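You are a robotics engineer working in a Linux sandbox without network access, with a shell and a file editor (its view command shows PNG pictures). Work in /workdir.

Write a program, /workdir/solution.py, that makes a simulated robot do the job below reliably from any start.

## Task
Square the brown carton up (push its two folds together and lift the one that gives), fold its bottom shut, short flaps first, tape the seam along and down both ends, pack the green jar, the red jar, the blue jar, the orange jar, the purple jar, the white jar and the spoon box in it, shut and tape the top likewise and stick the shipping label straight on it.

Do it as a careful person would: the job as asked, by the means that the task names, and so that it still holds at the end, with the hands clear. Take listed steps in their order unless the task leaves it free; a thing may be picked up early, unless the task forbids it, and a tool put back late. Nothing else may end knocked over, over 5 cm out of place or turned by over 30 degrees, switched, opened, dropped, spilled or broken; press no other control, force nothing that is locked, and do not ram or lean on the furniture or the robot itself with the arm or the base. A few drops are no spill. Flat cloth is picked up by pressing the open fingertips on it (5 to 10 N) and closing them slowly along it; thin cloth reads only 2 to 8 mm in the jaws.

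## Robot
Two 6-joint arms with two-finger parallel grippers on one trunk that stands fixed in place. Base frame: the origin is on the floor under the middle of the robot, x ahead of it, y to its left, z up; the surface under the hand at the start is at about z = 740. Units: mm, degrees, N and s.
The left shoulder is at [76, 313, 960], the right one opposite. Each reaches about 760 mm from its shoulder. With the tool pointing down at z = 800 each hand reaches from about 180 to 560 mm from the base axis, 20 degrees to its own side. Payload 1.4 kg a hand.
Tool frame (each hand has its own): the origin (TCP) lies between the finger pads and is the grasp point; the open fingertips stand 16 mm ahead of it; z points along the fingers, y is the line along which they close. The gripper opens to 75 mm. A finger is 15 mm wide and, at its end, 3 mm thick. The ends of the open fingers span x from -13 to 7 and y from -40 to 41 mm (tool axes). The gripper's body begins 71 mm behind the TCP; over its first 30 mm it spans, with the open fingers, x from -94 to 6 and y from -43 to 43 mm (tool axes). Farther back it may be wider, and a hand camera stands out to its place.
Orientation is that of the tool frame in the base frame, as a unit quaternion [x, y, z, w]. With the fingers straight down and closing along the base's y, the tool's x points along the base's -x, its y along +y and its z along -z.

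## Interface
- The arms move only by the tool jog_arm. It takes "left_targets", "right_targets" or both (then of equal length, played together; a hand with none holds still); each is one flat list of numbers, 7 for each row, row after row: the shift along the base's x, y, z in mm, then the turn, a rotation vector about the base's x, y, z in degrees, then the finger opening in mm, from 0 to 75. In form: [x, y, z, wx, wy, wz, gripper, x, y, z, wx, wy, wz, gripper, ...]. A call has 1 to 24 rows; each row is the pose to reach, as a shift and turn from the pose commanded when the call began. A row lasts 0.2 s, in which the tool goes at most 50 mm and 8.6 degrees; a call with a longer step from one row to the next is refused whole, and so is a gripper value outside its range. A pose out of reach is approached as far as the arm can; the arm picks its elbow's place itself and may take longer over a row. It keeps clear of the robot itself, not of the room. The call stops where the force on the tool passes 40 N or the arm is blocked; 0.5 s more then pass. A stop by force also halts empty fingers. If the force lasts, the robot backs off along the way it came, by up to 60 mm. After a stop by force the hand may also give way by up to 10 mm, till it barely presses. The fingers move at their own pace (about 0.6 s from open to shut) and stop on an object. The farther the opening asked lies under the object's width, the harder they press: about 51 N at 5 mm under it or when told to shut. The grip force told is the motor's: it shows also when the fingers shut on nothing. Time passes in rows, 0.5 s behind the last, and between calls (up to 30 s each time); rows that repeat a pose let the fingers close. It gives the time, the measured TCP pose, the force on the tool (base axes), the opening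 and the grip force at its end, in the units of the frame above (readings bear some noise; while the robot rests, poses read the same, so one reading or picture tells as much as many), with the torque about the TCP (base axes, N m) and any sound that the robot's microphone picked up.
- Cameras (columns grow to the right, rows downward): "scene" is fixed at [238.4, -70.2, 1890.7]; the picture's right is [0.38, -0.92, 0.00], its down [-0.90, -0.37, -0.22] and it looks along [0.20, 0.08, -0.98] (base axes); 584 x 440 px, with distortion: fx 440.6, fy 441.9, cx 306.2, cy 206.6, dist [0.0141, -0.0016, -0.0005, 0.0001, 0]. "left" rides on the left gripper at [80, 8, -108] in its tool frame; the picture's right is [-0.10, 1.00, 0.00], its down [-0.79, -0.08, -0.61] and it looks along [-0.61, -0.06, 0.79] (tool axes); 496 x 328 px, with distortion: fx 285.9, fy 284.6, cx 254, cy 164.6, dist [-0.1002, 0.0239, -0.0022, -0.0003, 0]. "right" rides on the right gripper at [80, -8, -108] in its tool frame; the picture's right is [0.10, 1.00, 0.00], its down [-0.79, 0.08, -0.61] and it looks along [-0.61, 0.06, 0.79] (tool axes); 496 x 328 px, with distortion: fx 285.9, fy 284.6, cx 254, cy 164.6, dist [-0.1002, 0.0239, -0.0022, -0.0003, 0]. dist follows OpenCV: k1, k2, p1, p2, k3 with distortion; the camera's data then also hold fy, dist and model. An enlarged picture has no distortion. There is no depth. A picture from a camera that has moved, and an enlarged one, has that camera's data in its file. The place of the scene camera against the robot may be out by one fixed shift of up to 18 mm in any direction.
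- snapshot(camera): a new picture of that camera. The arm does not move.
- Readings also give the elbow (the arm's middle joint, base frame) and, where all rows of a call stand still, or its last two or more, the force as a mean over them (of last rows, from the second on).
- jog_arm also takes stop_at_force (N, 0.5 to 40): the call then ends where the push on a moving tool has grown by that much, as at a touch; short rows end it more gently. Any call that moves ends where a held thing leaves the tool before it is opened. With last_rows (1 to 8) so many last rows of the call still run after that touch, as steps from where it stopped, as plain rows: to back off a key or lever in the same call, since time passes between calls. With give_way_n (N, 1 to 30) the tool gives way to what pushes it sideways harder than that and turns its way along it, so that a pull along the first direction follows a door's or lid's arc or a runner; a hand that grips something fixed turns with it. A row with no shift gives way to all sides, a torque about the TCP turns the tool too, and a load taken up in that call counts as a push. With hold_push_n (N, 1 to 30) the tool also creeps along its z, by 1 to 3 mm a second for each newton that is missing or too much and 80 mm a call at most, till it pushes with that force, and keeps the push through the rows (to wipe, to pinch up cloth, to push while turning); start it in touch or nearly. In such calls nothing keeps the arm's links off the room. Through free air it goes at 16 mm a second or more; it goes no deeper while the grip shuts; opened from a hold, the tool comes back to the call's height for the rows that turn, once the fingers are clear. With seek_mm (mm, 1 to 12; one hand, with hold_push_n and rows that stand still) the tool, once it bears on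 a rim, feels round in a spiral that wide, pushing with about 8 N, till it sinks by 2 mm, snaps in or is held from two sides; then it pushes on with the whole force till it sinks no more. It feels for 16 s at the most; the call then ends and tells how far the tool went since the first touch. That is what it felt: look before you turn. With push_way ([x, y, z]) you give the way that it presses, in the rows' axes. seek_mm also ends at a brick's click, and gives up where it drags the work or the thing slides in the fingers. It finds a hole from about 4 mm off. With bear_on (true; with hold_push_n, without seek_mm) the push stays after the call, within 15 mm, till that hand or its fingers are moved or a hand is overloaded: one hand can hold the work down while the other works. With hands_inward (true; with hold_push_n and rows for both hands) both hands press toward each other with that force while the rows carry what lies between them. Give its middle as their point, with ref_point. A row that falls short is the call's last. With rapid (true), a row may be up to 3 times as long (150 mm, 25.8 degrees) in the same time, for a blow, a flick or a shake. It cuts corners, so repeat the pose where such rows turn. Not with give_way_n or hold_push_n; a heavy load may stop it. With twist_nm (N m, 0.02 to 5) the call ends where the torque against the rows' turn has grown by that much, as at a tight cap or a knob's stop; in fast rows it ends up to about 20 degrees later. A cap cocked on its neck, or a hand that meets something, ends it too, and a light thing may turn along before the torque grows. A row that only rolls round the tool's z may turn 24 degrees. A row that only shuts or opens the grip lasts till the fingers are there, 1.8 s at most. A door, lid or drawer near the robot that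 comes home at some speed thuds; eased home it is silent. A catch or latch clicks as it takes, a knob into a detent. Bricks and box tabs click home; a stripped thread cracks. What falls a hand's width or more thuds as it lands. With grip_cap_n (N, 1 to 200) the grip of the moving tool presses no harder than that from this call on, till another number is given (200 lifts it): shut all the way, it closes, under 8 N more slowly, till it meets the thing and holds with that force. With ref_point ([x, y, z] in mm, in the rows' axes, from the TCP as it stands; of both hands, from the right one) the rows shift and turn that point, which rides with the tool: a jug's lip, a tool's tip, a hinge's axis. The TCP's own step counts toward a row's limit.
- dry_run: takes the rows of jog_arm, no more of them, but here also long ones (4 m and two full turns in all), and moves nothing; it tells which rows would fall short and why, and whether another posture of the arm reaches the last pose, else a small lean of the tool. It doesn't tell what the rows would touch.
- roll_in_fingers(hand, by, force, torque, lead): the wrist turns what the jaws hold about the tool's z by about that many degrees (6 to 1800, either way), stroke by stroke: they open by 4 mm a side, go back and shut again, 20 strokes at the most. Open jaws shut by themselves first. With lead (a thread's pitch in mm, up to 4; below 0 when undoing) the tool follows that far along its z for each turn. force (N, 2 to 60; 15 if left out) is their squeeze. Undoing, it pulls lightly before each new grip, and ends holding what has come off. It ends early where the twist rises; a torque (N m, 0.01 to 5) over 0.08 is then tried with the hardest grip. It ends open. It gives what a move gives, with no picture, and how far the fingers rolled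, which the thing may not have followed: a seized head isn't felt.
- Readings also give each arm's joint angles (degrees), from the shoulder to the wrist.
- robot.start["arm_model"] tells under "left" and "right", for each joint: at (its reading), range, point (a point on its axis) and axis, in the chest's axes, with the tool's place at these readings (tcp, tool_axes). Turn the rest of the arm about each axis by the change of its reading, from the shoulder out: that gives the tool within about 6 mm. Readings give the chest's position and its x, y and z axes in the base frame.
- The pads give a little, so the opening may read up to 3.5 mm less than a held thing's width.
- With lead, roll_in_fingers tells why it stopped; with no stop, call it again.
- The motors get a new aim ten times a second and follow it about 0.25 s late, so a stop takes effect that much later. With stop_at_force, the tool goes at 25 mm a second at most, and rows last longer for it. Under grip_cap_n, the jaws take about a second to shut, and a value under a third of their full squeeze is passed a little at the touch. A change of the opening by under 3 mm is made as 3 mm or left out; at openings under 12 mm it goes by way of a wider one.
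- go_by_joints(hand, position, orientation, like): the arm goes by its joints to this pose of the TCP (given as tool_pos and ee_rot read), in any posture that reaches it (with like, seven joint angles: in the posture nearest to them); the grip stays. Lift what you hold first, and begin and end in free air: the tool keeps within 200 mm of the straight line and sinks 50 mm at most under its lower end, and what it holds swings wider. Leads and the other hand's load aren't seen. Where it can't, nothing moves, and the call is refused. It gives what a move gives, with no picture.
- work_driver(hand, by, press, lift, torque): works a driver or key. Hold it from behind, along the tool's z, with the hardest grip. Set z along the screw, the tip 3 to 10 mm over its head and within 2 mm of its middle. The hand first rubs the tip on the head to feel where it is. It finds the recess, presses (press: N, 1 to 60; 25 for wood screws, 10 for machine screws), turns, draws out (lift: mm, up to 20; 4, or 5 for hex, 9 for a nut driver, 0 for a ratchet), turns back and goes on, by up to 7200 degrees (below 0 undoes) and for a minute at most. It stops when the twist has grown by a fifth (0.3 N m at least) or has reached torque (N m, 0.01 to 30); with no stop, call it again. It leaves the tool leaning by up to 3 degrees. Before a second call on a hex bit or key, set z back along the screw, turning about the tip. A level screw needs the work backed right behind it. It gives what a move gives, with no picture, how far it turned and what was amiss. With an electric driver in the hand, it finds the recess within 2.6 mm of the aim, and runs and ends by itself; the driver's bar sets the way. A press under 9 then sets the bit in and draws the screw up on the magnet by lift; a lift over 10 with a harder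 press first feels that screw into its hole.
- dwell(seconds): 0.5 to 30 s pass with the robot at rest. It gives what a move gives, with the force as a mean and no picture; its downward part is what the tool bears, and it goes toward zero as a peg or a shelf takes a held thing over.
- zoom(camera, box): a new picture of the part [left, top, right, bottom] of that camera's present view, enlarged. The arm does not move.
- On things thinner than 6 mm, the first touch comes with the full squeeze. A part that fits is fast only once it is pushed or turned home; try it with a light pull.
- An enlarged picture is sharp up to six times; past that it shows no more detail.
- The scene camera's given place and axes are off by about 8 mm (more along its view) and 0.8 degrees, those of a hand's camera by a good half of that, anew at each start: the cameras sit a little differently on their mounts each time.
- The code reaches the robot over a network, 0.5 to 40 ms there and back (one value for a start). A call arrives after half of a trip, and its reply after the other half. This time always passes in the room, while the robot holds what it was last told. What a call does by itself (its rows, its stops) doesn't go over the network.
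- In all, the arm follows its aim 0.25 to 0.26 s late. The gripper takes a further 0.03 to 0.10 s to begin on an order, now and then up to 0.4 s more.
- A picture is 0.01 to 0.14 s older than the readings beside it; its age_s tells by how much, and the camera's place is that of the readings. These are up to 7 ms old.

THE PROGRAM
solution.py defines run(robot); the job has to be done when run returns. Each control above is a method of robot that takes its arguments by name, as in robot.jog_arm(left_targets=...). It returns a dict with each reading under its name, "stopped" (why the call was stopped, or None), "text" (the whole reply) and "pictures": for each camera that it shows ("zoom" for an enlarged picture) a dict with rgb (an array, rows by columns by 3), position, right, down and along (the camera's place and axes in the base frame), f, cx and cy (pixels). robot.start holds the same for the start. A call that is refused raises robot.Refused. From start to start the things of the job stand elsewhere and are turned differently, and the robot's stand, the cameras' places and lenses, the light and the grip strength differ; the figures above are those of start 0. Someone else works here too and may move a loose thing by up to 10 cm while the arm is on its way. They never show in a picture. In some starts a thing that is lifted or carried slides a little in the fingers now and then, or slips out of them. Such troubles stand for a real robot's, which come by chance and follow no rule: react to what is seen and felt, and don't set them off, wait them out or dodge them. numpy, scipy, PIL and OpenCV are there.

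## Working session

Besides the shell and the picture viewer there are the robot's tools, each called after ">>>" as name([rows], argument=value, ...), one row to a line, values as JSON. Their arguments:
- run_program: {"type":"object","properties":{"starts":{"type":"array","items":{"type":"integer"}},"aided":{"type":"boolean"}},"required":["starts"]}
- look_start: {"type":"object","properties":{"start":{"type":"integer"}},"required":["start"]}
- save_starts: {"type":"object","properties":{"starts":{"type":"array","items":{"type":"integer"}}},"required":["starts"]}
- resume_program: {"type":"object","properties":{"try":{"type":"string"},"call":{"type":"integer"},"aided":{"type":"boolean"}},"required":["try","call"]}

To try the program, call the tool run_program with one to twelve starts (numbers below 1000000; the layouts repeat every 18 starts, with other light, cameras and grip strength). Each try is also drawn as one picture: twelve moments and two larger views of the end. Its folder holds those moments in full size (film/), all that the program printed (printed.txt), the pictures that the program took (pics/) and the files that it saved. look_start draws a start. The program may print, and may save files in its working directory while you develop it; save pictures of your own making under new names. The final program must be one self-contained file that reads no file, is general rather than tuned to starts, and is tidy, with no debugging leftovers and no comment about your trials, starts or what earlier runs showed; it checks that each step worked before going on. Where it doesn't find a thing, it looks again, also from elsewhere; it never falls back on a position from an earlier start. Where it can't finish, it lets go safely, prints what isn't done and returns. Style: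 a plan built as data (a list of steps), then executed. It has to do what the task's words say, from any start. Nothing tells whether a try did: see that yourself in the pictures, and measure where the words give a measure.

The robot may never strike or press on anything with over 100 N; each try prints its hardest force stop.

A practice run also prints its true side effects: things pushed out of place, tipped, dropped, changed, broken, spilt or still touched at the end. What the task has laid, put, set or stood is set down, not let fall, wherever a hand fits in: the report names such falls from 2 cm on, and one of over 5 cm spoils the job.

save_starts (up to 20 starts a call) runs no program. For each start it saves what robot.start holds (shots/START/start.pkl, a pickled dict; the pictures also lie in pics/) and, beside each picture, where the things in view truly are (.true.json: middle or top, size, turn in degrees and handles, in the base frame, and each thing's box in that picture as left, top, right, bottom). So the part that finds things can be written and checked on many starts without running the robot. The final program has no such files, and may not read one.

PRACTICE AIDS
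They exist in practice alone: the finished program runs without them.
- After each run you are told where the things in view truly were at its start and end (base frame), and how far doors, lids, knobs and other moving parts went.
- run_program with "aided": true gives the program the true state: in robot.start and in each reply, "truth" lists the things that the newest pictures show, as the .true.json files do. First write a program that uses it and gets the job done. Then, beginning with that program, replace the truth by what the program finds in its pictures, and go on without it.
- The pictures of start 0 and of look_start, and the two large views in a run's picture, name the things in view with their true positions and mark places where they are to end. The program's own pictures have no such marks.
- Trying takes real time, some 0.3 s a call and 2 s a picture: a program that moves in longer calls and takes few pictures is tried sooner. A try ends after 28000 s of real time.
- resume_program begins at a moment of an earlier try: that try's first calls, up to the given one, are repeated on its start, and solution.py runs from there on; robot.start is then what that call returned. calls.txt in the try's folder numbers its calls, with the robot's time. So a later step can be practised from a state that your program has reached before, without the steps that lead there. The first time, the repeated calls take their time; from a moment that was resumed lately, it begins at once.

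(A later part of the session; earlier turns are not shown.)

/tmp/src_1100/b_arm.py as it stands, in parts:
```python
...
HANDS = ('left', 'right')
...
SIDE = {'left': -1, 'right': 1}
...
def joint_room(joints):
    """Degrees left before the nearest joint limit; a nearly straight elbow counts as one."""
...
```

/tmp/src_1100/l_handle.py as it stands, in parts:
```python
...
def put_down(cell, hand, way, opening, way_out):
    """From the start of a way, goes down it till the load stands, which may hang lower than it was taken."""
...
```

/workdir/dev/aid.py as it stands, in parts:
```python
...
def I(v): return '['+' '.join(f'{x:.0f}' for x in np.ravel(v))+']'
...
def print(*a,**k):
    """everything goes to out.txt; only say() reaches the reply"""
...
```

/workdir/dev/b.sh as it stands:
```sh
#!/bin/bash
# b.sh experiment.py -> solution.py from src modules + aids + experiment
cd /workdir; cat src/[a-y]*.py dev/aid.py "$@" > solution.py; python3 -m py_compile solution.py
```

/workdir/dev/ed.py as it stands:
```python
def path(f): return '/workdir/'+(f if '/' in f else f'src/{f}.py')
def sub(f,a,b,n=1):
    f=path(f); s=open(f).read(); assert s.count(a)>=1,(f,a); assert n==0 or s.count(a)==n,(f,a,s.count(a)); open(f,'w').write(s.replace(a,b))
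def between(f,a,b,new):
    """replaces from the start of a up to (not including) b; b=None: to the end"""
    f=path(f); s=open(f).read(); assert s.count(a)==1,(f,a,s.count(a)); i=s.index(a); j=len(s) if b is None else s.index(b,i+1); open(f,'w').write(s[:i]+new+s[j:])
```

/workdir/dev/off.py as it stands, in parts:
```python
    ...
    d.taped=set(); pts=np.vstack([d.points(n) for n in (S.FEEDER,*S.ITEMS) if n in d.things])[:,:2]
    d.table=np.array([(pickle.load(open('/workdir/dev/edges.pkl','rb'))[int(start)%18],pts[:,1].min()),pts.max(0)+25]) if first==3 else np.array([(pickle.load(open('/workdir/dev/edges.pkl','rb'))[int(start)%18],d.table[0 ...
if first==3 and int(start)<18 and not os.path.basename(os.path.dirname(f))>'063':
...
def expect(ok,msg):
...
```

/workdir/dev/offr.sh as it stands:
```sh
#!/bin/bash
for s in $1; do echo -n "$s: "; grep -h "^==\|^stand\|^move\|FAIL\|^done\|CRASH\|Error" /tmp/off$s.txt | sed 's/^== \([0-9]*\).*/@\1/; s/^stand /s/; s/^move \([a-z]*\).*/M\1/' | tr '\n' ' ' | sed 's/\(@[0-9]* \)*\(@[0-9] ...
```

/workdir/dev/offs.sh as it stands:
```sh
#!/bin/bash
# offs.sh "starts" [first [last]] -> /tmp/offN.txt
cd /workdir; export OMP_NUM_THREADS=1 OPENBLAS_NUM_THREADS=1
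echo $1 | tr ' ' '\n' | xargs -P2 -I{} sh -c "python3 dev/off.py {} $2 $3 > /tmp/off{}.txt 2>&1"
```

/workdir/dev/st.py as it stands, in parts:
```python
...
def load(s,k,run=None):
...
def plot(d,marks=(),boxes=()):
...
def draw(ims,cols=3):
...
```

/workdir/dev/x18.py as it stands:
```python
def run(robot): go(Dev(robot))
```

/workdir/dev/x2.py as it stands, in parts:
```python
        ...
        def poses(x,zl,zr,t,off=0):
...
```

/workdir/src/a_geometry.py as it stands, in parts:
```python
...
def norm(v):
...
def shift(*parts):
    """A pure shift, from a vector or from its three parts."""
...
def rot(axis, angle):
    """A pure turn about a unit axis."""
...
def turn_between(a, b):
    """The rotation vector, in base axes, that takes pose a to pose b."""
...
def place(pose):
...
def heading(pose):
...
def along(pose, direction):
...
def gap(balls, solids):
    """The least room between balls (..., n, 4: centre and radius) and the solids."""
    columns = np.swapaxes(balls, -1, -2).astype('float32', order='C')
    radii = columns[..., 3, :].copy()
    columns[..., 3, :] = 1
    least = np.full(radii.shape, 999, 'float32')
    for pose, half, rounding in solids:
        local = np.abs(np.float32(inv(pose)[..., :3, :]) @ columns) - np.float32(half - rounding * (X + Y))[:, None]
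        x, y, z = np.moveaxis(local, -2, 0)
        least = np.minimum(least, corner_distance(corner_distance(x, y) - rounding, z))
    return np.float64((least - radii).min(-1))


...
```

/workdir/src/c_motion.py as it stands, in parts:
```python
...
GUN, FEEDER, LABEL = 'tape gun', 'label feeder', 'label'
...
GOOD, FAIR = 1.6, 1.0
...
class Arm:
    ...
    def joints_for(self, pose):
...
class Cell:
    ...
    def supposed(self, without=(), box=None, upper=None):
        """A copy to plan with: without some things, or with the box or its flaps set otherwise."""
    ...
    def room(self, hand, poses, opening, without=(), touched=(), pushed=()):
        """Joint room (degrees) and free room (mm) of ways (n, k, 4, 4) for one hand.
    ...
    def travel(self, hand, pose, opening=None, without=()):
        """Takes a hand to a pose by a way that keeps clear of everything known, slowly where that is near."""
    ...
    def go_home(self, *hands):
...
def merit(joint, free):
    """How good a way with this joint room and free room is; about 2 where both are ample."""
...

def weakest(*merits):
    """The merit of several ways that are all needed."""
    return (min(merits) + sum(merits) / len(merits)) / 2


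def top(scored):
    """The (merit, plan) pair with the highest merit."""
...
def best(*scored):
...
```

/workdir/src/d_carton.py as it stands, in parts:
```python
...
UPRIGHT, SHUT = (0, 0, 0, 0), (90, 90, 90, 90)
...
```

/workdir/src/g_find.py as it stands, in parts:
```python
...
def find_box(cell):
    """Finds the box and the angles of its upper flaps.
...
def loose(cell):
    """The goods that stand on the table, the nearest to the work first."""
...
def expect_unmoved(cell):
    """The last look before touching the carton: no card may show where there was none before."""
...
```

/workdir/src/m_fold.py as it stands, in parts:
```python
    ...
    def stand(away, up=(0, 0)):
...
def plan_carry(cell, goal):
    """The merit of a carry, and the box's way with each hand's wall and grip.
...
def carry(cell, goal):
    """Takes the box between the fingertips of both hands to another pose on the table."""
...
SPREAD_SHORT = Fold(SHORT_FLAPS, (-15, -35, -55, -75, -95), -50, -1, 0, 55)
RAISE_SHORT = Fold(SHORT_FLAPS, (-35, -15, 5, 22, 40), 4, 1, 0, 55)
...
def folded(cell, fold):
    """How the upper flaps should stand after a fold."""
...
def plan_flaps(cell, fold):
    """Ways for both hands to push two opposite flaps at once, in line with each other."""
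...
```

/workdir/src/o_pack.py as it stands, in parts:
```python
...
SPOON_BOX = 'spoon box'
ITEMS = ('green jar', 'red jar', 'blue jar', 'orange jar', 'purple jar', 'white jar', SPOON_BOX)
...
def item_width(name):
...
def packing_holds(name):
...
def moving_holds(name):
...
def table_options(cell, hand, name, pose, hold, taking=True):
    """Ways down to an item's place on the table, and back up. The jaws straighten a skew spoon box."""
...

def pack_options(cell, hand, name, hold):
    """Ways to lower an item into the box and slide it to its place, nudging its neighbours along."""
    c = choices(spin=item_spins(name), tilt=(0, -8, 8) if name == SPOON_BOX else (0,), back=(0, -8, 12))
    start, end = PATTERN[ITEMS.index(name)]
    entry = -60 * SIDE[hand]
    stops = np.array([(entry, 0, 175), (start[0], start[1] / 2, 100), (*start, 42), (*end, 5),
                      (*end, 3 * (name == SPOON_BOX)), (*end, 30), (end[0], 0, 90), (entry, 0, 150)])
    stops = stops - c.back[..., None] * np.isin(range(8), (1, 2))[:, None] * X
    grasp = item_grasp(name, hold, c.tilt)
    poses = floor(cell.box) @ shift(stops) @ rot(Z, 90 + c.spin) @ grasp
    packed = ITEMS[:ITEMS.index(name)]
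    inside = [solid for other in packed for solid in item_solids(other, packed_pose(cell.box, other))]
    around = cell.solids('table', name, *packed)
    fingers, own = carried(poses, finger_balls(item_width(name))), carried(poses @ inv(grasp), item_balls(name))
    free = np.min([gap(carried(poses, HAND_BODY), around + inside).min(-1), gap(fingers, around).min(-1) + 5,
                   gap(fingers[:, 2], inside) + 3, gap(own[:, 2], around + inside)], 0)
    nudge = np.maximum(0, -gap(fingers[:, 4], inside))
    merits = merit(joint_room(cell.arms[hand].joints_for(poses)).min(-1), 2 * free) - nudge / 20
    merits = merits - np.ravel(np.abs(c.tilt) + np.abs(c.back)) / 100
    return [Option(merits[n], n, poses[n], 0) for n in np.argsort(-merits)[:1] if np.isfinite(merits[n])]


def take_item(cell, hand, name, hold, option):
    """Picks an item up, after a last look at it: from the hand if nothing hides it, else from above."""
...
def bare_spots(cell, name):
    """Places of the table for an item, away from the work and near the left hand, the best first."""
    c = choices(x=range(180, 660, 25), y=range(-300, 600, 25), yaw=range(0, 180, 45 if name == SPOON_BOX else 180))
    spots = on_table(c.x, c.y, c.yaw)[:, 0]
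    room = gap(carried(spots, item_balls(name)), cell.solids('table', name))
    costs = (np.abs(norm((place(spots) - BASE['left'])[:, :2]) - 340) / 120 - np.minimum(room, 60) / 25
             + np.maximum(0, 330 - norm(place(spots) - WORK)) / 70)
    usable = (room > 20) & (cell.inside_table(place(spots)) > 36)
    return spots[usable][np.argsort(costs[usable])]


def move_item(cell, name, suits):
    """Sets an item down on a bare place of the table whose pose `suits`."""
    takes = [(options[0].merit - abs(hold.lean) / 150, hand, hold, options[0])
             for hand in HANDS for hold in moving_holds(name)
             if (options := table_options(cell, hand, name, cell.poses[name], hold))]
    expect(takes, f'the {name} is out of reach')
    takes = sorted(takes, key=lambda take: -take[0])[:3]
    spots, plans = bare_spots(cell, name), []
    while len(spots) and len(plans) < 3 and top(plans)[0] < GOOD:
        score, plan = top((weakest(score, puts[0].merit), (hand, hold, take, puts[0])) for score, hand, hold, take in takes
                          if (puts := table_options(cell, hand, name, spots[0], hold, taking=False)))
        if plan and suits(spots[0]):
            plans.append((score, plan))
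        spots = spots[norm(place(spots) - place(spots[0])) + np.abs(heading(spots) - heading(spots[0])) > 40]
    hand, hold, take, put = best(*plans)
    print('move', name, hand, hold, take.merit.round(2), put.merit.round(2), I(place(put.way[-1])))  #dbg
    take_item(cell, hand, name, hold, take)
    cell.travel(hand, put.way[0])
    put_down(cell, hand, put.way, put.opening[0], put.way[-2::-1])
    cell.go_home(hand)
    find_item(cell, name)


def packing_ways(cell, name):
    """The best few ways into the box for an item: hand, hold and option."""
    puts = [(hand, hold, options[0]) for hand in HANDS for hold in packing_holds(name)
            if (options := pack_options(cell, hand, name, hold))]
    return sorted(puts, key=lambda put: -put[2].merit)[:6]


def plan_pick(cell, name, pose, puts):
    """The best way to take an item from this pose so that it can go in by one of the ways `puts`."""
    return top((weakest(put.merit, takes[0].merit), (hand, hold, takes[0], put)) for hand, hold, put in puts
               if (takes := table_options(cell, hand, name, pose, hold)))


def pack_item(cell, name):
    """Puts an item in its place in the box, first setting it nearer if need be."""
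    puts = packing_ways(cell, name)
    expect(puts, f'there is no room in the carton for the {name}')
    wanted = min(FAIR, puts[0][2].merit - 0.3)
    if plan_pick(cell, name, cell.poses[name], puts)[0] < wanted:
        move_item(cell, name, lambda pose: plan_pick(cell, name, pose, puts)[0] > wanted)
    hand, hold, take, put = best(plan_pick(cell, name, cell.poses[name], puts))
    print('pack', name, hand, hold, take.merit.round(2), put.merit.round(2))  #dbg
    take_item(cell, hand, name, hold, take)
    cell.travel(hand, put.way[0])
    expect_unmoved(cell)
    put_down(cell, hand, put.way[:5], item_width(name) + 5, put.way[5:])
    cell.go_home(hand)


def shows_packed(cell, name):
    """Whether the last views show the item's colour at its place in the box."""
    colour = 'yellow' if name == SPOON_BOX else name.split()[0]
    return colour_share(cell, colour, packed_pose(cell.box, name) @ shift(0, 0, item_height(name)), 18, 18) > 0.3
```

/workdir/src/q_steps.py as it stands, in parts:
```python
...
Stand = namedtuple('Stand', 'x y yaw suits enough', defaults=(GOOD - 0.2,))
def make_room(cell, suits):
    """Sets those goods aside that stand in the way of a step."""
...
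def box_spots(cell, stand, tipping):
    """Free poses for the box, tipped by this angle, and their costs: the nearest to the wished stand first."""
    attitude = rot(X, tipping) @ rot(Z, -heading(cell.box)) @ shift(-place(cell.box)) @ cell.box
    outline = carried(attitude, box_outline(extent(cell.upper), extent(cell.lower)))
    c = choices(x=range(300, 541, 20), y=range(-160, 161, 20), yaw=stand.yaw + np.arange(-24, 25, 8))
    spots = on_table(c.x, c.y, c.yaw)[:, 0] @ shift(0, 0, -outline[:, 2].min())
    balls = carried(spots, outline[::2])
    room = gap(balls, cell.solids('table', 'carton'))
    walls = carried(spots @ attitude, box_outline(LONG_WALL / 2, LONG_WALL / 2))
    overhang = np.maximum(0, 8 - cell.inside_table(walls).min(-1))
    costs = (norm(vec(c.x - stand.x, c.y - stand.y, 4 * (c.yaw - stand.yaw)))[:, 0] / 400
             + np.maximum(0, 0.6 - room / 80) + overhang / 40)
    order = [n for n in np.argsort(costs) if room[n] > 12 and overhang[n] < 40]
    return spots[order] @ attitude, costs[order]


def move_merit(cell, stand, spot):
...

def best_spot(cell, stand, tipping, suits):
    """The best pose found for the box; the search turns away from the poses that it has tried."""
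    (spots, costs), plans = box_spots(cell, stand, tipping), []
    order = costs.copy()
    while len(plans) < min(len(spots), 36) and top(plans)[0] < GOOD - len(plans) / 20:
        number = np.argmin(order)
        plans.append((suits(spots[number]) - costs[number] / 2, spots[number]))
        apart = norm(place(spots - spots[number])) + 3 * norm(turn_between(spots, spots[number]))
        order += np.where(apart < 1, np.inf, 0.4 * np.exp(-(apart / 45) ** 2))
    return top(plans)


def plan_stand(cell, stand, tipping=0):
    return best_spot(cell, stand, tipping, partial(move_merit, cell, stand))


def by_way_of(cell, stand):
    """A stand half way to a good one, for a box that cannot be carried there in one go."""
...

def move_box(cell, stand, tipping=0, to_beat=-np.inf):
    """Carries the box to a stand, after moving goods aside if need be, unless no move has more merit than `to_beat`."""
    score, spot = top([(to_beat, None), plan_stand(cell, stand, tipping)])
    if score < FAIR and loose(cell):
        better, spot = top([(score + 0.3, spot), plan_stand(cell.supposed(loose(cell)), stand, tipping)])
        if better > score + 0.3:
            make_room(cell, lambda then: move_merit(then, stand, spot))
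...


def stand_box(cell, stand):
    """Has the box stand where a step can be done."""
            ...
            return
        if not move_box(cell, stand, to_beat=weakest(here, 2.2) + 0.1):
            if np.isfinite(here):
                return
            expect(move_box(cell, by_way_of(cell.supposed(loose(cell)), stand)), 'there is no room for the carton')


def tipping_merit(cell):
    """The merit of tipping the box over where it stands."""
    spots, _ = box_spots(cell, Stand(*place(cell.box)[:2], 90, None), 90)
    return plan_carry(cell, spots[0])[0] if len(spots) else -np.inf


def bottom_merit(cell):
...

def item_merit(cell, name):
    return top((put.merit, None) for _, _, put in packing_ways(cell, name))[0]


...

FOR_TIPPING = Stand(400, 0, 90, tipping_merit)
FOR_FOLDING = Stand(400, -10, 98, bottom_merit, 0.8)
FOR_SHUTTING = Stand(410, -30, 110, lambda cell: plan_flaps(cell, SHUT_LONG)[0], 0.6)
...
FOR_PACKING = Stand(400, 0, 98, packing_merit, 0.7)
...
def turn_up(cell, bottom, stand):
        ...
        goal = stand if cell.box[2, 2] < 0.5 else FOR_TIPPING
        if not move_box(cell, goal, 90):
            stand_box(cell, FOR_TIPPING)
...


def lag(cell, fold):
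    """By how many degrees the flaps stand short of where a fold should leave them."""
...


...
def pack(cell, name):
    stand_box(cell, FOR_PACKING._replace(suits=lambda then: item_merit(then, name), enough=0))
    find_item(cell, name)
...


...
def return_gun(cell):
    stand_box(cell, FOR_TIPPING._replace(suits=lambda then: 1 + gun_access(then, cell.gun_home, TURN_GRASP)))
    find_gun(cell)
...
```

```bash
cd /workdir; tail -8 /tmp/off19.txt | cut -c1-200; cat > /tmp/t1.py <<'EOF'
from ev import *
d=load(19,15); draw([plot(d)],1); n=SPOON_BOX
print(I(place(d.poses[n])),I(heading(d.poses[n])),I(place(d.box)),I(heading(d.box)))
puts=packing_ways(d,n); print([(h,tuple(ho),round(p.merit,2)) for h,ho,p in puts])
print([(hand,tuple(hold),round(o[0].merit,2)) for hand in HANDS for hold in moving_holds(n) if (o:=table_options(d,hand,n,d.poses[n],hold))])
sp=bare_spots(d,n); print(len(sp)); print([(I(place(s)[:2]),I(heading(s)),round(plan_pick(d,n,s,puts)[0],1)) for s in sp[:400:8]])
EOF
cd /tmp; python3 t1.py | sed 's/np.float64//g'
```

```text
item check above True [0. 0. 0.]
pack white jar left Hold(lean=24, offset=0, depth=10) 2.23 1.29
item check True [0. 0. 0.]
== 15 pack the spoon box [call 469 t=889 real 10 cpu 10 mem 117]
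pack the spoon box: there is no room for the hands
   at expect:33 < best:711 < move_item:2429 < pack_item:2457 < pack:2801 < attempt:2885 [471]
FAILED 15 pack the spoon box ['there is no room for the hands']
memory 117 cpu 14
[534 255 740] [46] [360 -80 789] [98]
[('right', (-8, 44, 6), (0.88))]
[('left', (0, 0, 13), (1.9)), ('left', (0, -35, 13), (1.88)), ('left', (0, 35, 13), (2.18)), ('left', (15, 0, 13), (2.21)), ('left', (15, -35, 13), (2.19)), ('left', (15, 35, 13), (2.17)), ('left', (-15, 0, 13), (1.88)), ('left', (-15, -35, 13), (1.89)), ('left', (-15, 35, 13), (1.88)), ('left', (30, 0, 13), (2.22)), ('left', (30, -35, 13), (2.22)), ('left', (30, 35, 13), (2.03)), ('left', (45, 0, 13), (2.18)), ('left', (45, -35, 13), (2.18)), ('left', (45, 35, 13), (2.03)), ('right', (45, 35, 13), (0.04))]
759
[('[405 325]', '[0]', -inf), ('[380 300]', '[45]', -inf), ('[455 325]', '[0]', -inf), ('[330 325]', '[0]', -inf), ('[380 275]', '[0]', -inf), ('[430 275]', '[90]', -inf), ('[305 300]', '[0]', -inf), ('[505 300]', '[45]', -inf), ('[455 275]', '[135]', -inf), ('[405 250]', '[0]', -inf), ('[405 325]', '[45]', -inf), ('[480 275]', '[45]', -inf), ('[530 325]', '[0]', -inf), ('[430 250]', '[45]', -inf), ('[430 325]', '[135]', -inf), ('[530 275]', '[90]', -inf), ('[455 250]', '[0]', -inf), ('[355 325]', '[45]', -inf), ('[405 225]', '[0]', -inf), ('[330 350]', '[135]', -inf), ('[355 225]', '[90]', -inf), ('[580 275]', '[90]', -inf), ('[430 225]', '[135]', -inf), ('[330 225]', '[135]', -inf), ('[380 325]', '[90]', -inf), ('[305 225]', '[0]', -inf), ('[555 250]', '[135]', -inf), ('[580 250]', '[45]', -inf), ('[355 200]', '[135]', -inf), ('[605 250]', '[90]', -inf), ('[480 225]', '[0]', -inf), ('[505 325]', '[135]', -inf), ('[505 225]', '[45]', -inf), ('[630 300]', '[0]', -inf), ('[630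 275]', '[0]', -inf), ('[630 250]', '[0]', -inf), ('[355 175]', '[45]', -inf), ('[605 225]', '[45]', -inf), ('[555 350]', '[0]', -inf), ('[455 200]', '[90]', -inf), ('[655 300]', '[135]', -inf), ('[655 250]', '[45]', -inf), ('[480 200]', '[0]', -inf), ('[505 200]', '[0]', -inf), ('[330 150]', '[135]', -inf), ('[505 325]', '[90]', -inf), ('[555 200]', '[45]', -inf), ('[630 300]', '[90]', -inf), ('[655 250]', '[135]', -inf), ('[530 325]', '[90]', -inf)]
```

View /workdir/pics/m.png

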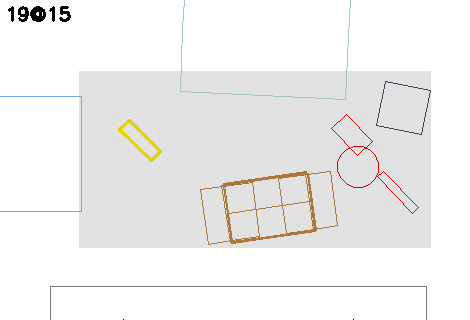

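```bash
cd /workdir; cat /tmp/off*.txt runs/06[23]*/out.txt | grep "^pack .* \(left\|right\) Hold" | awk '{print $2,$4}' | sort | uniq -c; cat /tmp/off*.txt runs/06[23]*/out.txt | grep "^move " | awk '{print $2,$4}' | sort | uniq -c; cat > /tmp/t1.py <<'EOF'
from ev import *
d=load(19,15); n=SPOON_BOX; d=d.supposed(loose(d)+[GUN])
for yaw in (80,98,115):
    print(yaw)
    for x in (320,370,420,470):
        row=[]
        for y in (-120,-80,-40,0,40,80):
            e=d.supposed(box=shift(x,y,789)@rot(Z,yaw))
            row.append('/'.join('%4.1f'%max([o[0].merit for h in packing_holds(n) if (o:=pack_options(e,hand,n,h))],default=-1) for hand in HANDS))
        print(x,*row)
EOF
cd /tmp; python3 t1.py
```

```text
     23 blue left
      3 blue right
     28 green left
     21 orange left
      2 orange right
     21 purple left
      1 purple right
     23 red left
     15 spoon left
      1 spoon right
     24 white left
     12 blue left
      6 green left
      8 orange left
     11 purple left
      2 purple right
     10 spoon left
      1 spoon right
      8 white left
80
320 -1.0/ 1.3 -1.0/ 1.3  0.7/ 1.3  0.8/ 1.2  0.9/ 1.0  1.0/ 0.2
370 -1.0/ 1.1 -1.0/ 1.1 -1.0/ 1.0 -1.0/ 0.5  0.1/-1.0  0.5/-1.0
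420 -1.0/ 0.3 -1.0/-1.0 -1.0/-1.0 -1.0/-1.0 -1.0/-1.0 -1.0/-1.0
470 -1.0/-1.0 -1.0/-1.0 -1.0/-1.0 -1.0/-1.0 -1.0/-1.0 -1.0/-1.0
98
320 -1.0/ 1.2 -1.0/ 1.1  1.1/ 1.0  1.1/ 0.8  1.1/-1.0  1.2/-1.0
370 -1.0/ 0.9 -1.0/ 0.6 -1.0/-0.1  0.9/-1.0  1.0/-1.0  1.1/-1.0
420 -1.0/-1.0 -1.0/-1.0 -1.0/-1.0 -1.0/-1.0  0.3/-1.0  0.6/-1.0
470 -1.0/-1.0 -1.0/-1.0 -1.0/-1.0 -1.0/-1.0 -1.0/-1.0 -1.0/-1.0
115
320 -1.0/ 1.1  0.9/ 1.0  1.1/ 0.6  1.4/-1.0  1.4/-1.0  1.4/-1.0
370 -1.0/ 0.3 -1.0/-1.0  1.0/-1.0  1.1/-1.0  1.1/-1.0  1.2/-1.0
420 -1.0/-1.0 -1.0/-1.0 -1.0/-1.0 -0.2/-1.0  0.8/-1.0  1.1/-1.0
470 -1.0/-1.0 -1.0/-1.0 -1.0/-1.0 -1.0/-1.0 -1.0/-1.0 -1.0/-1.0
```

```bash
cd /workdir; cat > /tmp/e.py <<'EOF'
import sys; sys.path.insert(0,'/workdir/dev')
from ed import *
sub('o_pack','''def pack_options(cell, hand, name, hold):
    """Ways to lower an item into the box and slide it to its place, nudging its neighbours along."""''','''def pack_options(cell, name, hold):
    """Ways for the left hand to lower an item into the box and slide it to its place, nudging its neighbours along."""''')
sub('o_pack','''    entry = -60 * SIDE[hand]
    stops = np.array([(entry, 0, 175),''','''    stops = np.array([(60, 0, 175),''')
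sub('o_pack',"(entry, 0, 150)","(60, 0, 150)")
sub('o_pack',"merit(joint_room(cell.arms[hand].joints_for(poses))","merit(joint_room(cell.arms['left'].joints_for(poses))")
between('o_pack','def packing_ways','def shows_packed','''def packing_ways(cell, name):
    """The ways into the box for an item, each with its hold, the best first."""
    puts = [(hold, option) for hold in packing_holds(name) for option in pack_options(cell, name, hold)]
    return sorted(puts, key=lambda put: -put[1].merit)[:6]


def plan_pick(cell, name, pose, puts):
    """The best way to take an item from this pose so that it can go in by one of the ways `puts`."""
    return top((weakest(put.merit, take.merit), (hold, take, put))
               for hold, put in puts for take in table_options(cell, 'left', name, pose, hold)[:1])


def pack_item(cell, name):
    """Puts an item in its place in the box, first setting it nearer if need be."""
    puts = packing_ways(cell, name)
    expect(puts, f'there is no room in the carton for the {name}')
    wanted = min(FAIR, puts[0][1].merit - 0.3)
    if plan_pick(cell, name, cell.poses[name], puts)[0] < wanted:
        move_item(cell, name, lambda pose: plan_pick(cell, name, pose, puts)[0] > wanted)
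    hold, take, put = best(plan_pick(cell, name, cell.poses[name], puts))
    print('pack', name, hold, take.merit.round(2), put.merit.round(2))  #dbg
    take_item(cell, 'left', name, hold, take)
    cell.travel('left', put.way[0])
    expect_unmoved(cell)
    put_down(cell, 'left', put.way[:5], item_width(name) + 5, put.way[5:])
    cell.go_home('left')


''')
sub('q_steps',"for _, _, put in packing_ways","for _, put in packing_ways")
EOF
python3 /tmp/e.py; dev/b.sh dev/x18.py; timeout 570 dev/offs.sh "0 19 2 3 22 5 6 7 8 27" 3 17;  dev/offr.sh "0 19 2 3 22 5 6 7 8 27"
```

```text
0: @4 s1.85 @6 s1.88 @7 s1.08 Mred Mgreen s-inf @9 FAILED 9 pack the green jar ['the green jar is out of reach'] 
 142 cpu 68
19: @4 s1.84 @6 s1.97 @7 s-inf s2.14 s2.15 s1.41 @9 Mgreen @13 Mpurple @14 Mwhite @16 done [] 
 136 cpu 44
2: @4 s1.58 @6 s1.01 @7 s-inf s2.09 s2.05 s1.51 @11 Mblue @14 Mwhite @15 Mspoon @16 done [] 
 137 cpu 45
3: @3 Mblue @4 s-inf Mpurple s0.33 s1.79 @6 s1.43 @7 s-inf s1.59 s1.85 s1.34 @15 Mspoon @16 done [] 
 139 cpu 111
22: @4 s1.81 @6 s1.95 @7 s-inf s2.17 s2.12 s1.47 @12 Morange @15 Mspoon @16 done [] 
 136 cpu 35
5: @4 s1.69 @6 s1.7 @7 s1.4 s1.23 @9 Mgreen @12 Morange @13 Mpurple @14 Mwhite @16 done [] 
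 137 cpu 48
6: @4 s1.38 @6 s1.53 @7 s-inf s1.91 s1.68 s1.5 @9 FAILED 9 pack the green jar ['the green jar is out of reach'] 
 138 cpu 32
7: @3 Mblue @4 s-inf Mwhite Mpurple s-inf s1.84 @6 s1.82 @7 s-inf s2.12 s2.03 s1.47 @9 FAILED 9 pack the green jar ['the green jar is out of reach'] 
 138 cpu 95
8: @4 s1.33 @6 s1.52 @7 s-inf s2.14 s2.12 s1.42 @12 Morange @15 Mspoon @16 done [] 
 136 cpu 48
27: @4 s1.78 @6 s-inf s2.15 s1.54 @7 s-inf s-inf s1.63 s1.96 s1.94 s1.48 @12 Morange @16 done [] 
 138 cpu 62
```

```bash
cd /workdir; timeout 575 dev/offs.sh "28 29 30 31 32 33 16 17" 3 17;  dev/offr.sh "28 29 30 31 32 33 16 17"
```

```text
28: @4 s-inf s1.41 s1.82 @6 s1.43 @7 s-inf s1.89 s1.89 s1.56 @15 Mspoon @16 done [] 
 141 cpu 109
29: @4 s1.8 @6 s-inf s1.86 s1.52 @7 s-inf s2.04 s1.89 s1.49 @13 Mpurple @15 Mspoon @16 done [] 
 137 cpu 61
30: @4 s1.72 @6 s1.43 @7 s1.11 s1.31 @15 Mspoon @16 done [] 
 136 cpu 37
31: @3 Mblue @4 s1.18 @6 s-inf s2.15 s1.45 @7 s-inf s1.52 s1.46 s1.49 @9 FAILED 9 pack the green jar ['the green jar is out of reach'] 
 138 cpu 60
32: @4 s1.57 @6 s-inf s1.64 s1.26 @7 s-inf s2.13 s2.14 s1.05 @9 Mgreen @11 Mblue @12 Morange @14 Mwhite @15 Mspoon @16 done [] 
 138 cpu 69
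33: @4 Mred Morange sit bottom up: there is no room for the hands FAILED 4 stand it bottom up ['there is no room for the hands'] 
 139 cpu 155
16: @4 s1.64 @6 s1.43 @7 s0.83 Mgreen Mred s-inf @10 FAILED 10 pack the red jar ['the red jar is out of reach'] 
 140 cpu 94
17: @4 s-inf s1.56 s1.53 @6 s1.94 @7 s-inf s2.05 s2.0 s1.38 @11 Mblue @16 done [] 
 140 cpu 119
```

```bash
cd /workdir; cat > /tmp/t1.py <<'EOF'
from ev import *
ims=[]
for s,k,n in ((0,9,'green jar'),(6,9,'green jar'),(7,9,'green jar'),(31,9,'green jar'),(16,10,'red jar'),(33,4,'red jar')):
    d=load(s,k); ims.append(plot(d))
    f=lambda e:max([round(float(o[0].merit),2) for hand in HANDS for hold in moving_holds(n) if (o:=table_options(e,hand,n,e.poses[n],hold))],default=None)
    print(s,I(place(d.poses[n])),I(place(d.box)),I(heading(d.box)),f(d),'upright',f(d.supposed(upper=UPRIGHT)),'alone',f(d.supposed(set(ITEMS)-{n})))
draw(ims)
EOF
cd /tmp; python3 t1.py; grep -v "^item check" /tmp/off33.txt | tail -12 | cut -c1-200;  grep -v "^item check" /tmp/off0.txt | grep -A8 "== 7" | cut -c1-200
```

```text
0 [430 150 740] [400 0 789] [98] None upright 1.62 alone None
6 [235 162 740] [340 0 789] [106] None upright 2.09 alone None
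7 [196 162 740] [340 -20 789] [106] None upright 2.03 alone None
31 [187 252 740] [360 120 789] [98] None upright 1.34 alone None
16 [555 175 740] [440 80 789] [90] None upright None alone None
33 [365 266 740] [474 -178 818] [109] 2.23 upright 2.23 alone 2.23
== 3 square the carton up [call 220 t=310 real 0 cpu 0 mem 94]
park 22 [322 -503 769] [28]
gun check True [0 0 0]
== 4 stand it bottom up [call 249 t=361 real 4 cpu 4 mem 120]
move red jar left Hold(lean=-15, offset=0, depth=20.5) 2.16 0.98 [555 52 783]
move orange jar left Hold(lean=30, offset=0, depth=13.0) 2.23 2.09 [602 247 790]
stand it bottom up: there is no room for the hands
   at expect:33 < best:711 < move_item:2428 < make_room:2613 < move_box:2666 < turn_up:2749 < attempt:2883 [280]
FAILED 4 stand it bottom up ['there is no room for the hands']
memory 139 cpu 155
== 7 turn it right side up [call 263 t=482 real 11 cpu 11 mem 142]
stand -inf 1.08
carry [380 -80 818] [98] {'left': 0, 'right': 2} [np.float64(1.12), np.float64(1.02)]
move red jar left Hold(lean=15, offset=0, depth=15.5) 2.16 2.21 [354 226 788]
move green jar left Hold(lean=0, offset=0, depth=18.0) 2.19 2.2 [430 150 786]
stand -inf -inf
carry [400 0 789] [98] {'left': 0, 'right': 2} [np.float64(1.42), np.float64(2.14)]
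== 8 spread the short top flaps [call 308 t=575 real 66 cpu 66 mem 142]
flaps [np.float64(1.98), np.float64(2.03)]
```

View /workdir/pics/m.png

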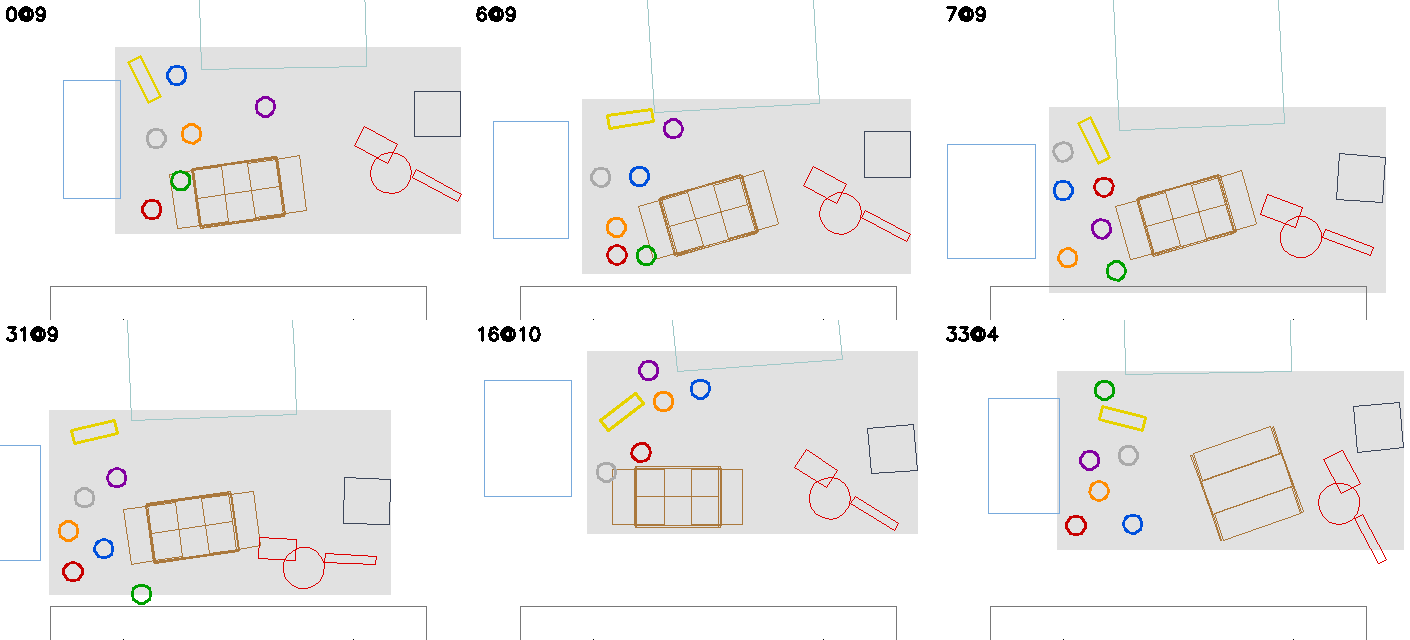

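```bash
cd /workdir; cat > /tmp/e.py <<'EOF'
import sys; sys.path.insert(0,'/workdir/dev')
from ed import *
between('q_steps','def item_merit','FOR_TIPPING =','''def reach_merit(cell, name):
    """The merit of getting hold of an item past the box, once those before it are packed."""
    then, record = cell.supposed(ITEMS[:ITEMS.index(name)]), -np.inf
    for hand, hold in itertools.product(HANDS, moving_holds(name)):
        if record < FAIR:
            record = max([record] + [option.merit for option in table_options(then, hand, name, cell.poses[name], hold)])
    return min(record, FAIR) + 1


def item_merit(cell, name):
    return top((put.merit, None) for _, put in packing_ways(cell, name))[0]


def packing_merit(cell):
    """The merit of packing where the box stands; for the spoon box it can still be slid elsewhere."""
    spread = cell.supposed(upper=folded(cell, SPREAD_SHORT))
    score = weakest(*(item_merit(spread, name) for name in ITEMS[1::2]), max(0.7, item_merit(spread, SPOON_BOX)))
    if np.isfinite(score):
        score += min([0] + [max(-1.2, reach_merit(spread, name) - 2) for name in loose(cell)])
        score = weakest(score, plan_flaps(cell, SPREAD_SHORT)[0], plan_flaps(spread, RAISE_SHORT)[0])
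    return score


''')
sub('q_steps',"suits=lambda then: item_merit(then, name), enough=0))","suits=lambda then: weakest(item_merit(then, name), reach_merit(then, name)),\n                                         enough=0))")
EOF
python3 /tmp/e.py; dev/b.sh dev/x18.py; cat > /tmp/t1.py <<'EOF'
from ev import *
d=load(33,4)
for e in (d,d.supposed(loose(d))):
    spots,costs=box_spots(e,FOR_FOLDING,90); print(len(spots))
    t=time.time(); sc,sp=plan_stand(e,FOR_FOLDING,90); print(round(sc,2),sp is not None and (I(place(sp)),I(heading(sp))),time.time()-t)
    if sp is not None: print(bottom_merit(e.supposed(box=sp)),plan_carry(e,sp)[0])
print(tipping_merit(d))
t=time.time(); sc,sp=plan_stand(d,FOR_TIPPING,0); print(round(sc,2),sp is not None and (I(place(sp)),I(heading(sp))),time.time()-t)
EOF
cd /tmp; python3 t1.py; cd /workdir; timeout 500 dev/offs.sh "0 6 7 31 16 22" 7 17;  dev/offr.sh "0 6 7 31 16 22"
```

```text
471
-inf ('[420 -60 860]', '[98]') 37.78101134300232
1.71786261097559 -inf
1046
0.76 ('[400 140 860]', '[90]') 27.118059635162354
1.591079101547086 0.7344357936875995
-inf
1.34 ('[400 -80 818]', '[90]') 0.5834088325500488
0: @7 s1.08 Mred Mgreen s-inf @11 Mblue @12 Morange @13 Mpurple @15 Mspoon @16 done [] 
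 128 cpu 86
6: @7 s-inf s1.91 s1.68 s1.39 @15 s1.16 Mspoon @16 done [] 
 129 cpu 35
7: @7 s-inf s2.12 s2.03 s1.57 @16 done [] 
 127 cpu 30
31: @7 s-inf s1.52 s1.46 s1.2 @15 Mspoon @16 done [] 
 129 cpu 33
16: @7 s0.83 Mgreen Mred s-inf @10 Mred @11 Mblue @12 Morange @13 Mpurple @14 Mwhite @15 FAILED 15 pack the spoon box ['there is no room for the hands'] 
 129 cpu 75
22: @7 s-inf s2.17 s2.12 s1.55 @12 Morange @15 Mspoon @16 done [] 
 130 cpu 23
```

```bash
cd /workdir; tail -5 /tmp/off16.txt | cut -c1-200; cat > /tmp/t1.py <<'EOF'
from ev import *
d=load(16,15); draw([plot(load(16,7)),plot(load(16,9)),plot(d)]); n=SPOON_BOX
print(I(place(d.poses[n])),I(heading(d.poses[n])),I(place(d.box)),I(heading(d.box)),d.table)
puts=packing_ways(d,n); print([(tuple(ho),round(p.merit,2)) for ho,p in puts])
print([(hand,tuple(hold),round(o[0].merit,2)) for hand in HANDS for hold in moving_holds(n) if (o:=table_options(d,hand,n,d.poses[n],hold))])
sp=bare_spots(d,n); print(len(sp)); print([(I(place(s)[:2]),I(heading(s)),round(m,1)) for s in sp if (m:=plan_pick(d,n,s,puts)[0])>-1][:30])
EOF
cd /tmp; python3 t1.py | sed 's/np.float64//g'
```

```text
== 15 pack the spoon box [call 497 t=979 real 72 cpu 72 mem 129]
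pack the spoon box: there is no room for the hands
   at expect:33 < best:711 < move_item:2428 < pack_item:2455 < pack:2813 < attempt:2897 [499]
FAILED 15 pack the spoon box ['there is no room for the hands']
memory 129 cpu 75
[660 225 740] [-53] [440 80 789] [90] [[ 346.  -542.6]
 [ 817.   313.7]]
[((-8, 44, 6), (0.17))]
[('left', (0, 0, 13), (0.39)), ('left', (0, -35, 13), (0.58)), ('left', (0, 35, 13), (0.89)), ('left', (15, 0, 13), (1.27)), ('left', (15, -35, 13), (0.18)), ('left', (15, 35, 13), (1.54)), ('left', (-15, 0, 13), (0.72)), ('left', (-15, 35, 13), (0.48)), ('left', (30, 0, 13), (1.53)), ('left', (30, -35, 13), (1.53)), ('left', (30, 35, 13), (1.48)), ('left', (45, 0, 13), (1.54)), ('left', (45, -35, 13), (1.83)), ('left', (45, 35, 13), (1.03))]
459
[('[430 275]', '[135]', (0.2)), ('[605 225]', '[90]', (-0.7)), ('[580 250]', '[90]', (0.3)), ('[530 275]', '[45]', (0.2)), ('[530 275]', '[135]', (-0.8)), ('[555 275]', '[135]', (-0.7)), ('[580 275]', '[45]', (0.3)), ('[580 225]', '[90]', (0.1)), ('[580 275]', '[90]', (0.3)), ('[605 275]', '[90]', (0.3))]
```

View /workdir/pics/m.png

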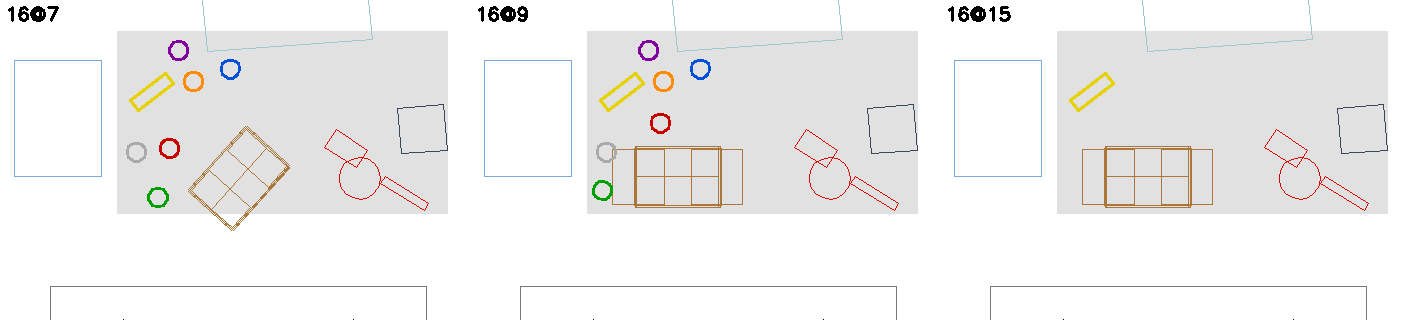

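```bash
cd /workdir; cat > /tmp/e.py <<'EOF'
import sys; sys.path.insert(0,'/workdir/dev')
from ed import *
sub('c_motion','''def weakest(*merits):''','''def varied(spots, costs):
    """Gives poses with their costs, the cheapest first, but turning away from those already given."""
    order = costs.copy()
    for _ in spots:
        number = np.argmin(order)
        yield spots[number], costs[number]
        apart = norm(place(spots - spots[number])) + 3 * norm(turn_between(spots, spots[number]))
        order += np.where(apart < 1, np.inf, 0.4 * np.exp(-(apart / 45) ** 2))


def weakest(*merits):''')
between('q_steps','def best_spot','def plan_stand','''def best_spot(cell, stand, tipping, suits):
    """The best pose found for the box; the longer the search, the less it asks for."""
    plans = []
    for spot, cost in itertools.islice(varied(*box_spots(cell, stand, tipping)), 36):
        plans.append((suits(spot) - cost / 2, spot))
        if top(plans)[0] > GOOD - len(plans) / 20:
            break
    return top(plans)


''')
sub('q_steps','''    order = [n for n in np.argsort(costs) if room[n] > 12 and overhang[n] < 40]
    return spots[order] @ attitude, costs[order]''','''    usable = (room > 12) & (overhang < 40)
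    return spots[usable] @ attitude, costs[usable]''')
sub('q_steps','''"""Free poses for the box, tipped by this angle, and their costs: the nearest to the wished stand first."""''','''"""Free poses for the box, tipped by this angle, and their costs, which grow away from the wished stand."""''')
sub('q_steps','''    spots, _ = box_spots(cell, Stand(*place(cell.box)[:2], 90, None), 90)
    return plan_carry(cell, spots[0])[0] if len(spots) else -np.inf''','''    spots, costs = box_spots(cell, Stand(*place(cell.box)[:2], 90, None), 90)
    return plan_carry(cell, spots[costs.argmin()])[0] if len(spots) else -np.inf''')
between('q_steps','def move_box','def stand_box','''def move_box(cell, stand, to_beat, tipping=0, clearing=True):
    """Carries the box to a stand, unless no move has more merit than `to_beat`; `clearing` lets it move goods aside."""
    score, spot = top([(to_beat, None), plan_stand(cell, stand, tipping)])
    if score < FAIR and clearing and loose(cell):
        better, spot = top([(score + 0.4, spot), plan_stand(cell.supposed(loose(cell)), stand, tipping)])
        if better > score + 0.4:
            make_room(cell, lambda then: move_merit(then, stand, spot))
    print('stand', round(to_beat, 2), round(score, 2))  #dbg
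    if spot is None:
        return False
    carry(cell, spot)
    meant = cell.box
    find_box(cell)
    expect(cell.box[2, :3] @ meant[2, :3] > 0.5, 'the carton did not tip over as it should')
    return True


''')
sub('q_steps',"if not move_box(cell, stand, to_beat=weakest(here, 2.2) + 0.1):","if not move_box(cell, stand, weakest(here, 2.2) + 0.1):")
sub('q_steps',"expect(move_box(cell, by_way_of(cell.supposed(loose(cell)), stand)), 'there is no room for the carton')","half_way = by_way_of(cell.supposed(loose(cell)), stand)\n            expect(move_box(cell, half_way, -np.inf), 'there is no room for the carton')")
between('q_steps',"        if not move_box(cell, goal, 90):","def lag(","""        if not move_box(cell, goal, FAIR, 90, clearing=False):
            stand_box(cell, FOR_TIPPING)
            expect(move_box(cell, goal, FAIR, 90, clearing=False) or move_box(cell, ANYWHERE, -np.inf, 90),
                   'there is no room to tip the carton')


""")
sub('q_steps',"FOR_TIPPING = Stand(400, 0, 90, tipping_merit)\n","ANYWHERE = Stand(400, 0, 90, lambda cell: 2)\nFOR_TIPPING = Stand(400, 0, 90, tipping_merit)\n")
sub('q_steps',"stand_box(cell, FOR_TIPPING._replace(suits=lambda then: 1 + gun_access","stand_box(cell, ANYWHERE._replace(suits=lambda then: 1 + gun_access")
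sub('q_steps',"""    stand_box(cell, FOR_PACKING._replace(suits=lambda then: weakest(item_merit(then, name), reach_merit(then, name)),
                                         enough=0))""","""    stand_box(cell, FOR_PACKING._replace(suits=lambda then: min(item_merit(then, name), reach_merit(then, name))))""")
sub('o_pack','''"""Places of the table for an item, away from the work and near the left hand, the best first."""''','''"""Places of the table for an item, and their costs: it is best away from the work and near the left hand."""''')
sub('o_pack',"    return spots[usable][np.argsort(costs[usable])]","    return spots[usable], costs[usable] / 3")
between('o_pack',"    takes = sorted(takes, key","    hand, hold, take, put = best(*plans)","""    takes, plans = sorted(takes, key=lambda take: -take[0])[:4], []
    for spot, _ in varied(*bare_spots(cell, name)):
        score, plan = top((weakest(score, put.merit), (hand, hold, take, put)) for score, hand, hold, take in takes
                          for put in table_options(cell, hand, name, spot, hold, taking=False)[:1])
        if plan and suits(spot):
            plans.append((score, plan))
        if len(plans) == 3 or top(plans)[0] > GOOD:
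            break
""")
EOF
python3 /tmp/e.py; dev/b.sh dev/x18.py; timeout 570 dev/offs.sh "33 16 0 17 3 28 32 7" 3 17;  dev/offr.sh "33 16 0 17 3 28 32 7"
```

```text
33: @4 s1.0 1.0 s1.34 s1.54 1.54 s1.0 1.69 @6 s1.45 s1.66 1.95 @7 s1.0 1.0 s1.47 s1.0 1.85 s1.0 1.0 s1.0 1.0 s1.8 @8 Morange Mblue s-inf @9 Mgreen @11 FAILED 11 pack the blue jar ['there is no room for the hands'] 
 139 cpu 175
16: @4 s1.0 1.64 @6 s1.43 @7 s1.0 1.0 s2.12 s1.0 2.05 s1.0 1.0 s1.0 1.0 s1.94 @8 Mred s0.29 @9 Mgreen @11 Mblue @12 Morange @13 Mpurple @14 Mwhite @15 s-inf s-inf FAILED 15 pack the spoon box ['there is no room for the carton'] 
 140 cpu 140
0: @4 s1.0 1.85 @6 s1.88 @7 s1.0 1.0 s2.19 s1.0 2.15 s1.0 1.55 @9 Mgreen @11 Mblue @12 Morange @13 Mpurple @15 s1.05 1.05 Mspoon @16 done [] 
 137 cpu 38
17: @4 s1.0 1.0 s1.75 s1.0 1.62 @6 s1.94 @7 s1.0 1.0 s2.05 s1.0 2.0 s1.0 1.54 @11 Mblue @15 s0.94 1.0 @16 done [] 
 140 cpu 79
3: @3 Mblue @4 s1.0 1.0 Mpurple s0.33 s1.0 1.79 @6 s1.43 @7 s1.0 1.0 s1.59 s1.0 1.85 s1.0 1.43 @15 Mspoon @16 done [] 
 137 cpu 74
28: @4 s1.0 1.0 s1.41 s1.0 1.82 @6 s1.0 @7 s1.0 1.0 s1.62 s1.0 1.89 s1.0 1.63 @15 Mspoon @16 done [] 
 138 cpu 73
32: @4 s1.0 1.59 @6 s-inf s1.63 s1.2 @7 s1.0 1.0 s2.13 s1.0 2.14 s1.0 1.42 @9 Mgreen @11 Mblue @12 Morange @14 Mwhite @15 s0.81 0.81 Mspoon @16 done [] 
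 138 cpu 87
7: @3 Mblue @4 s1.0 1.0 Mwhite Mpurple s-inf s1.0 1.84 @6 s1.82 @7 s1.0 1.0 s2.12 s1.0 2.03 s1.0 1.57 @16 done [] 
 138 cpu 70
```

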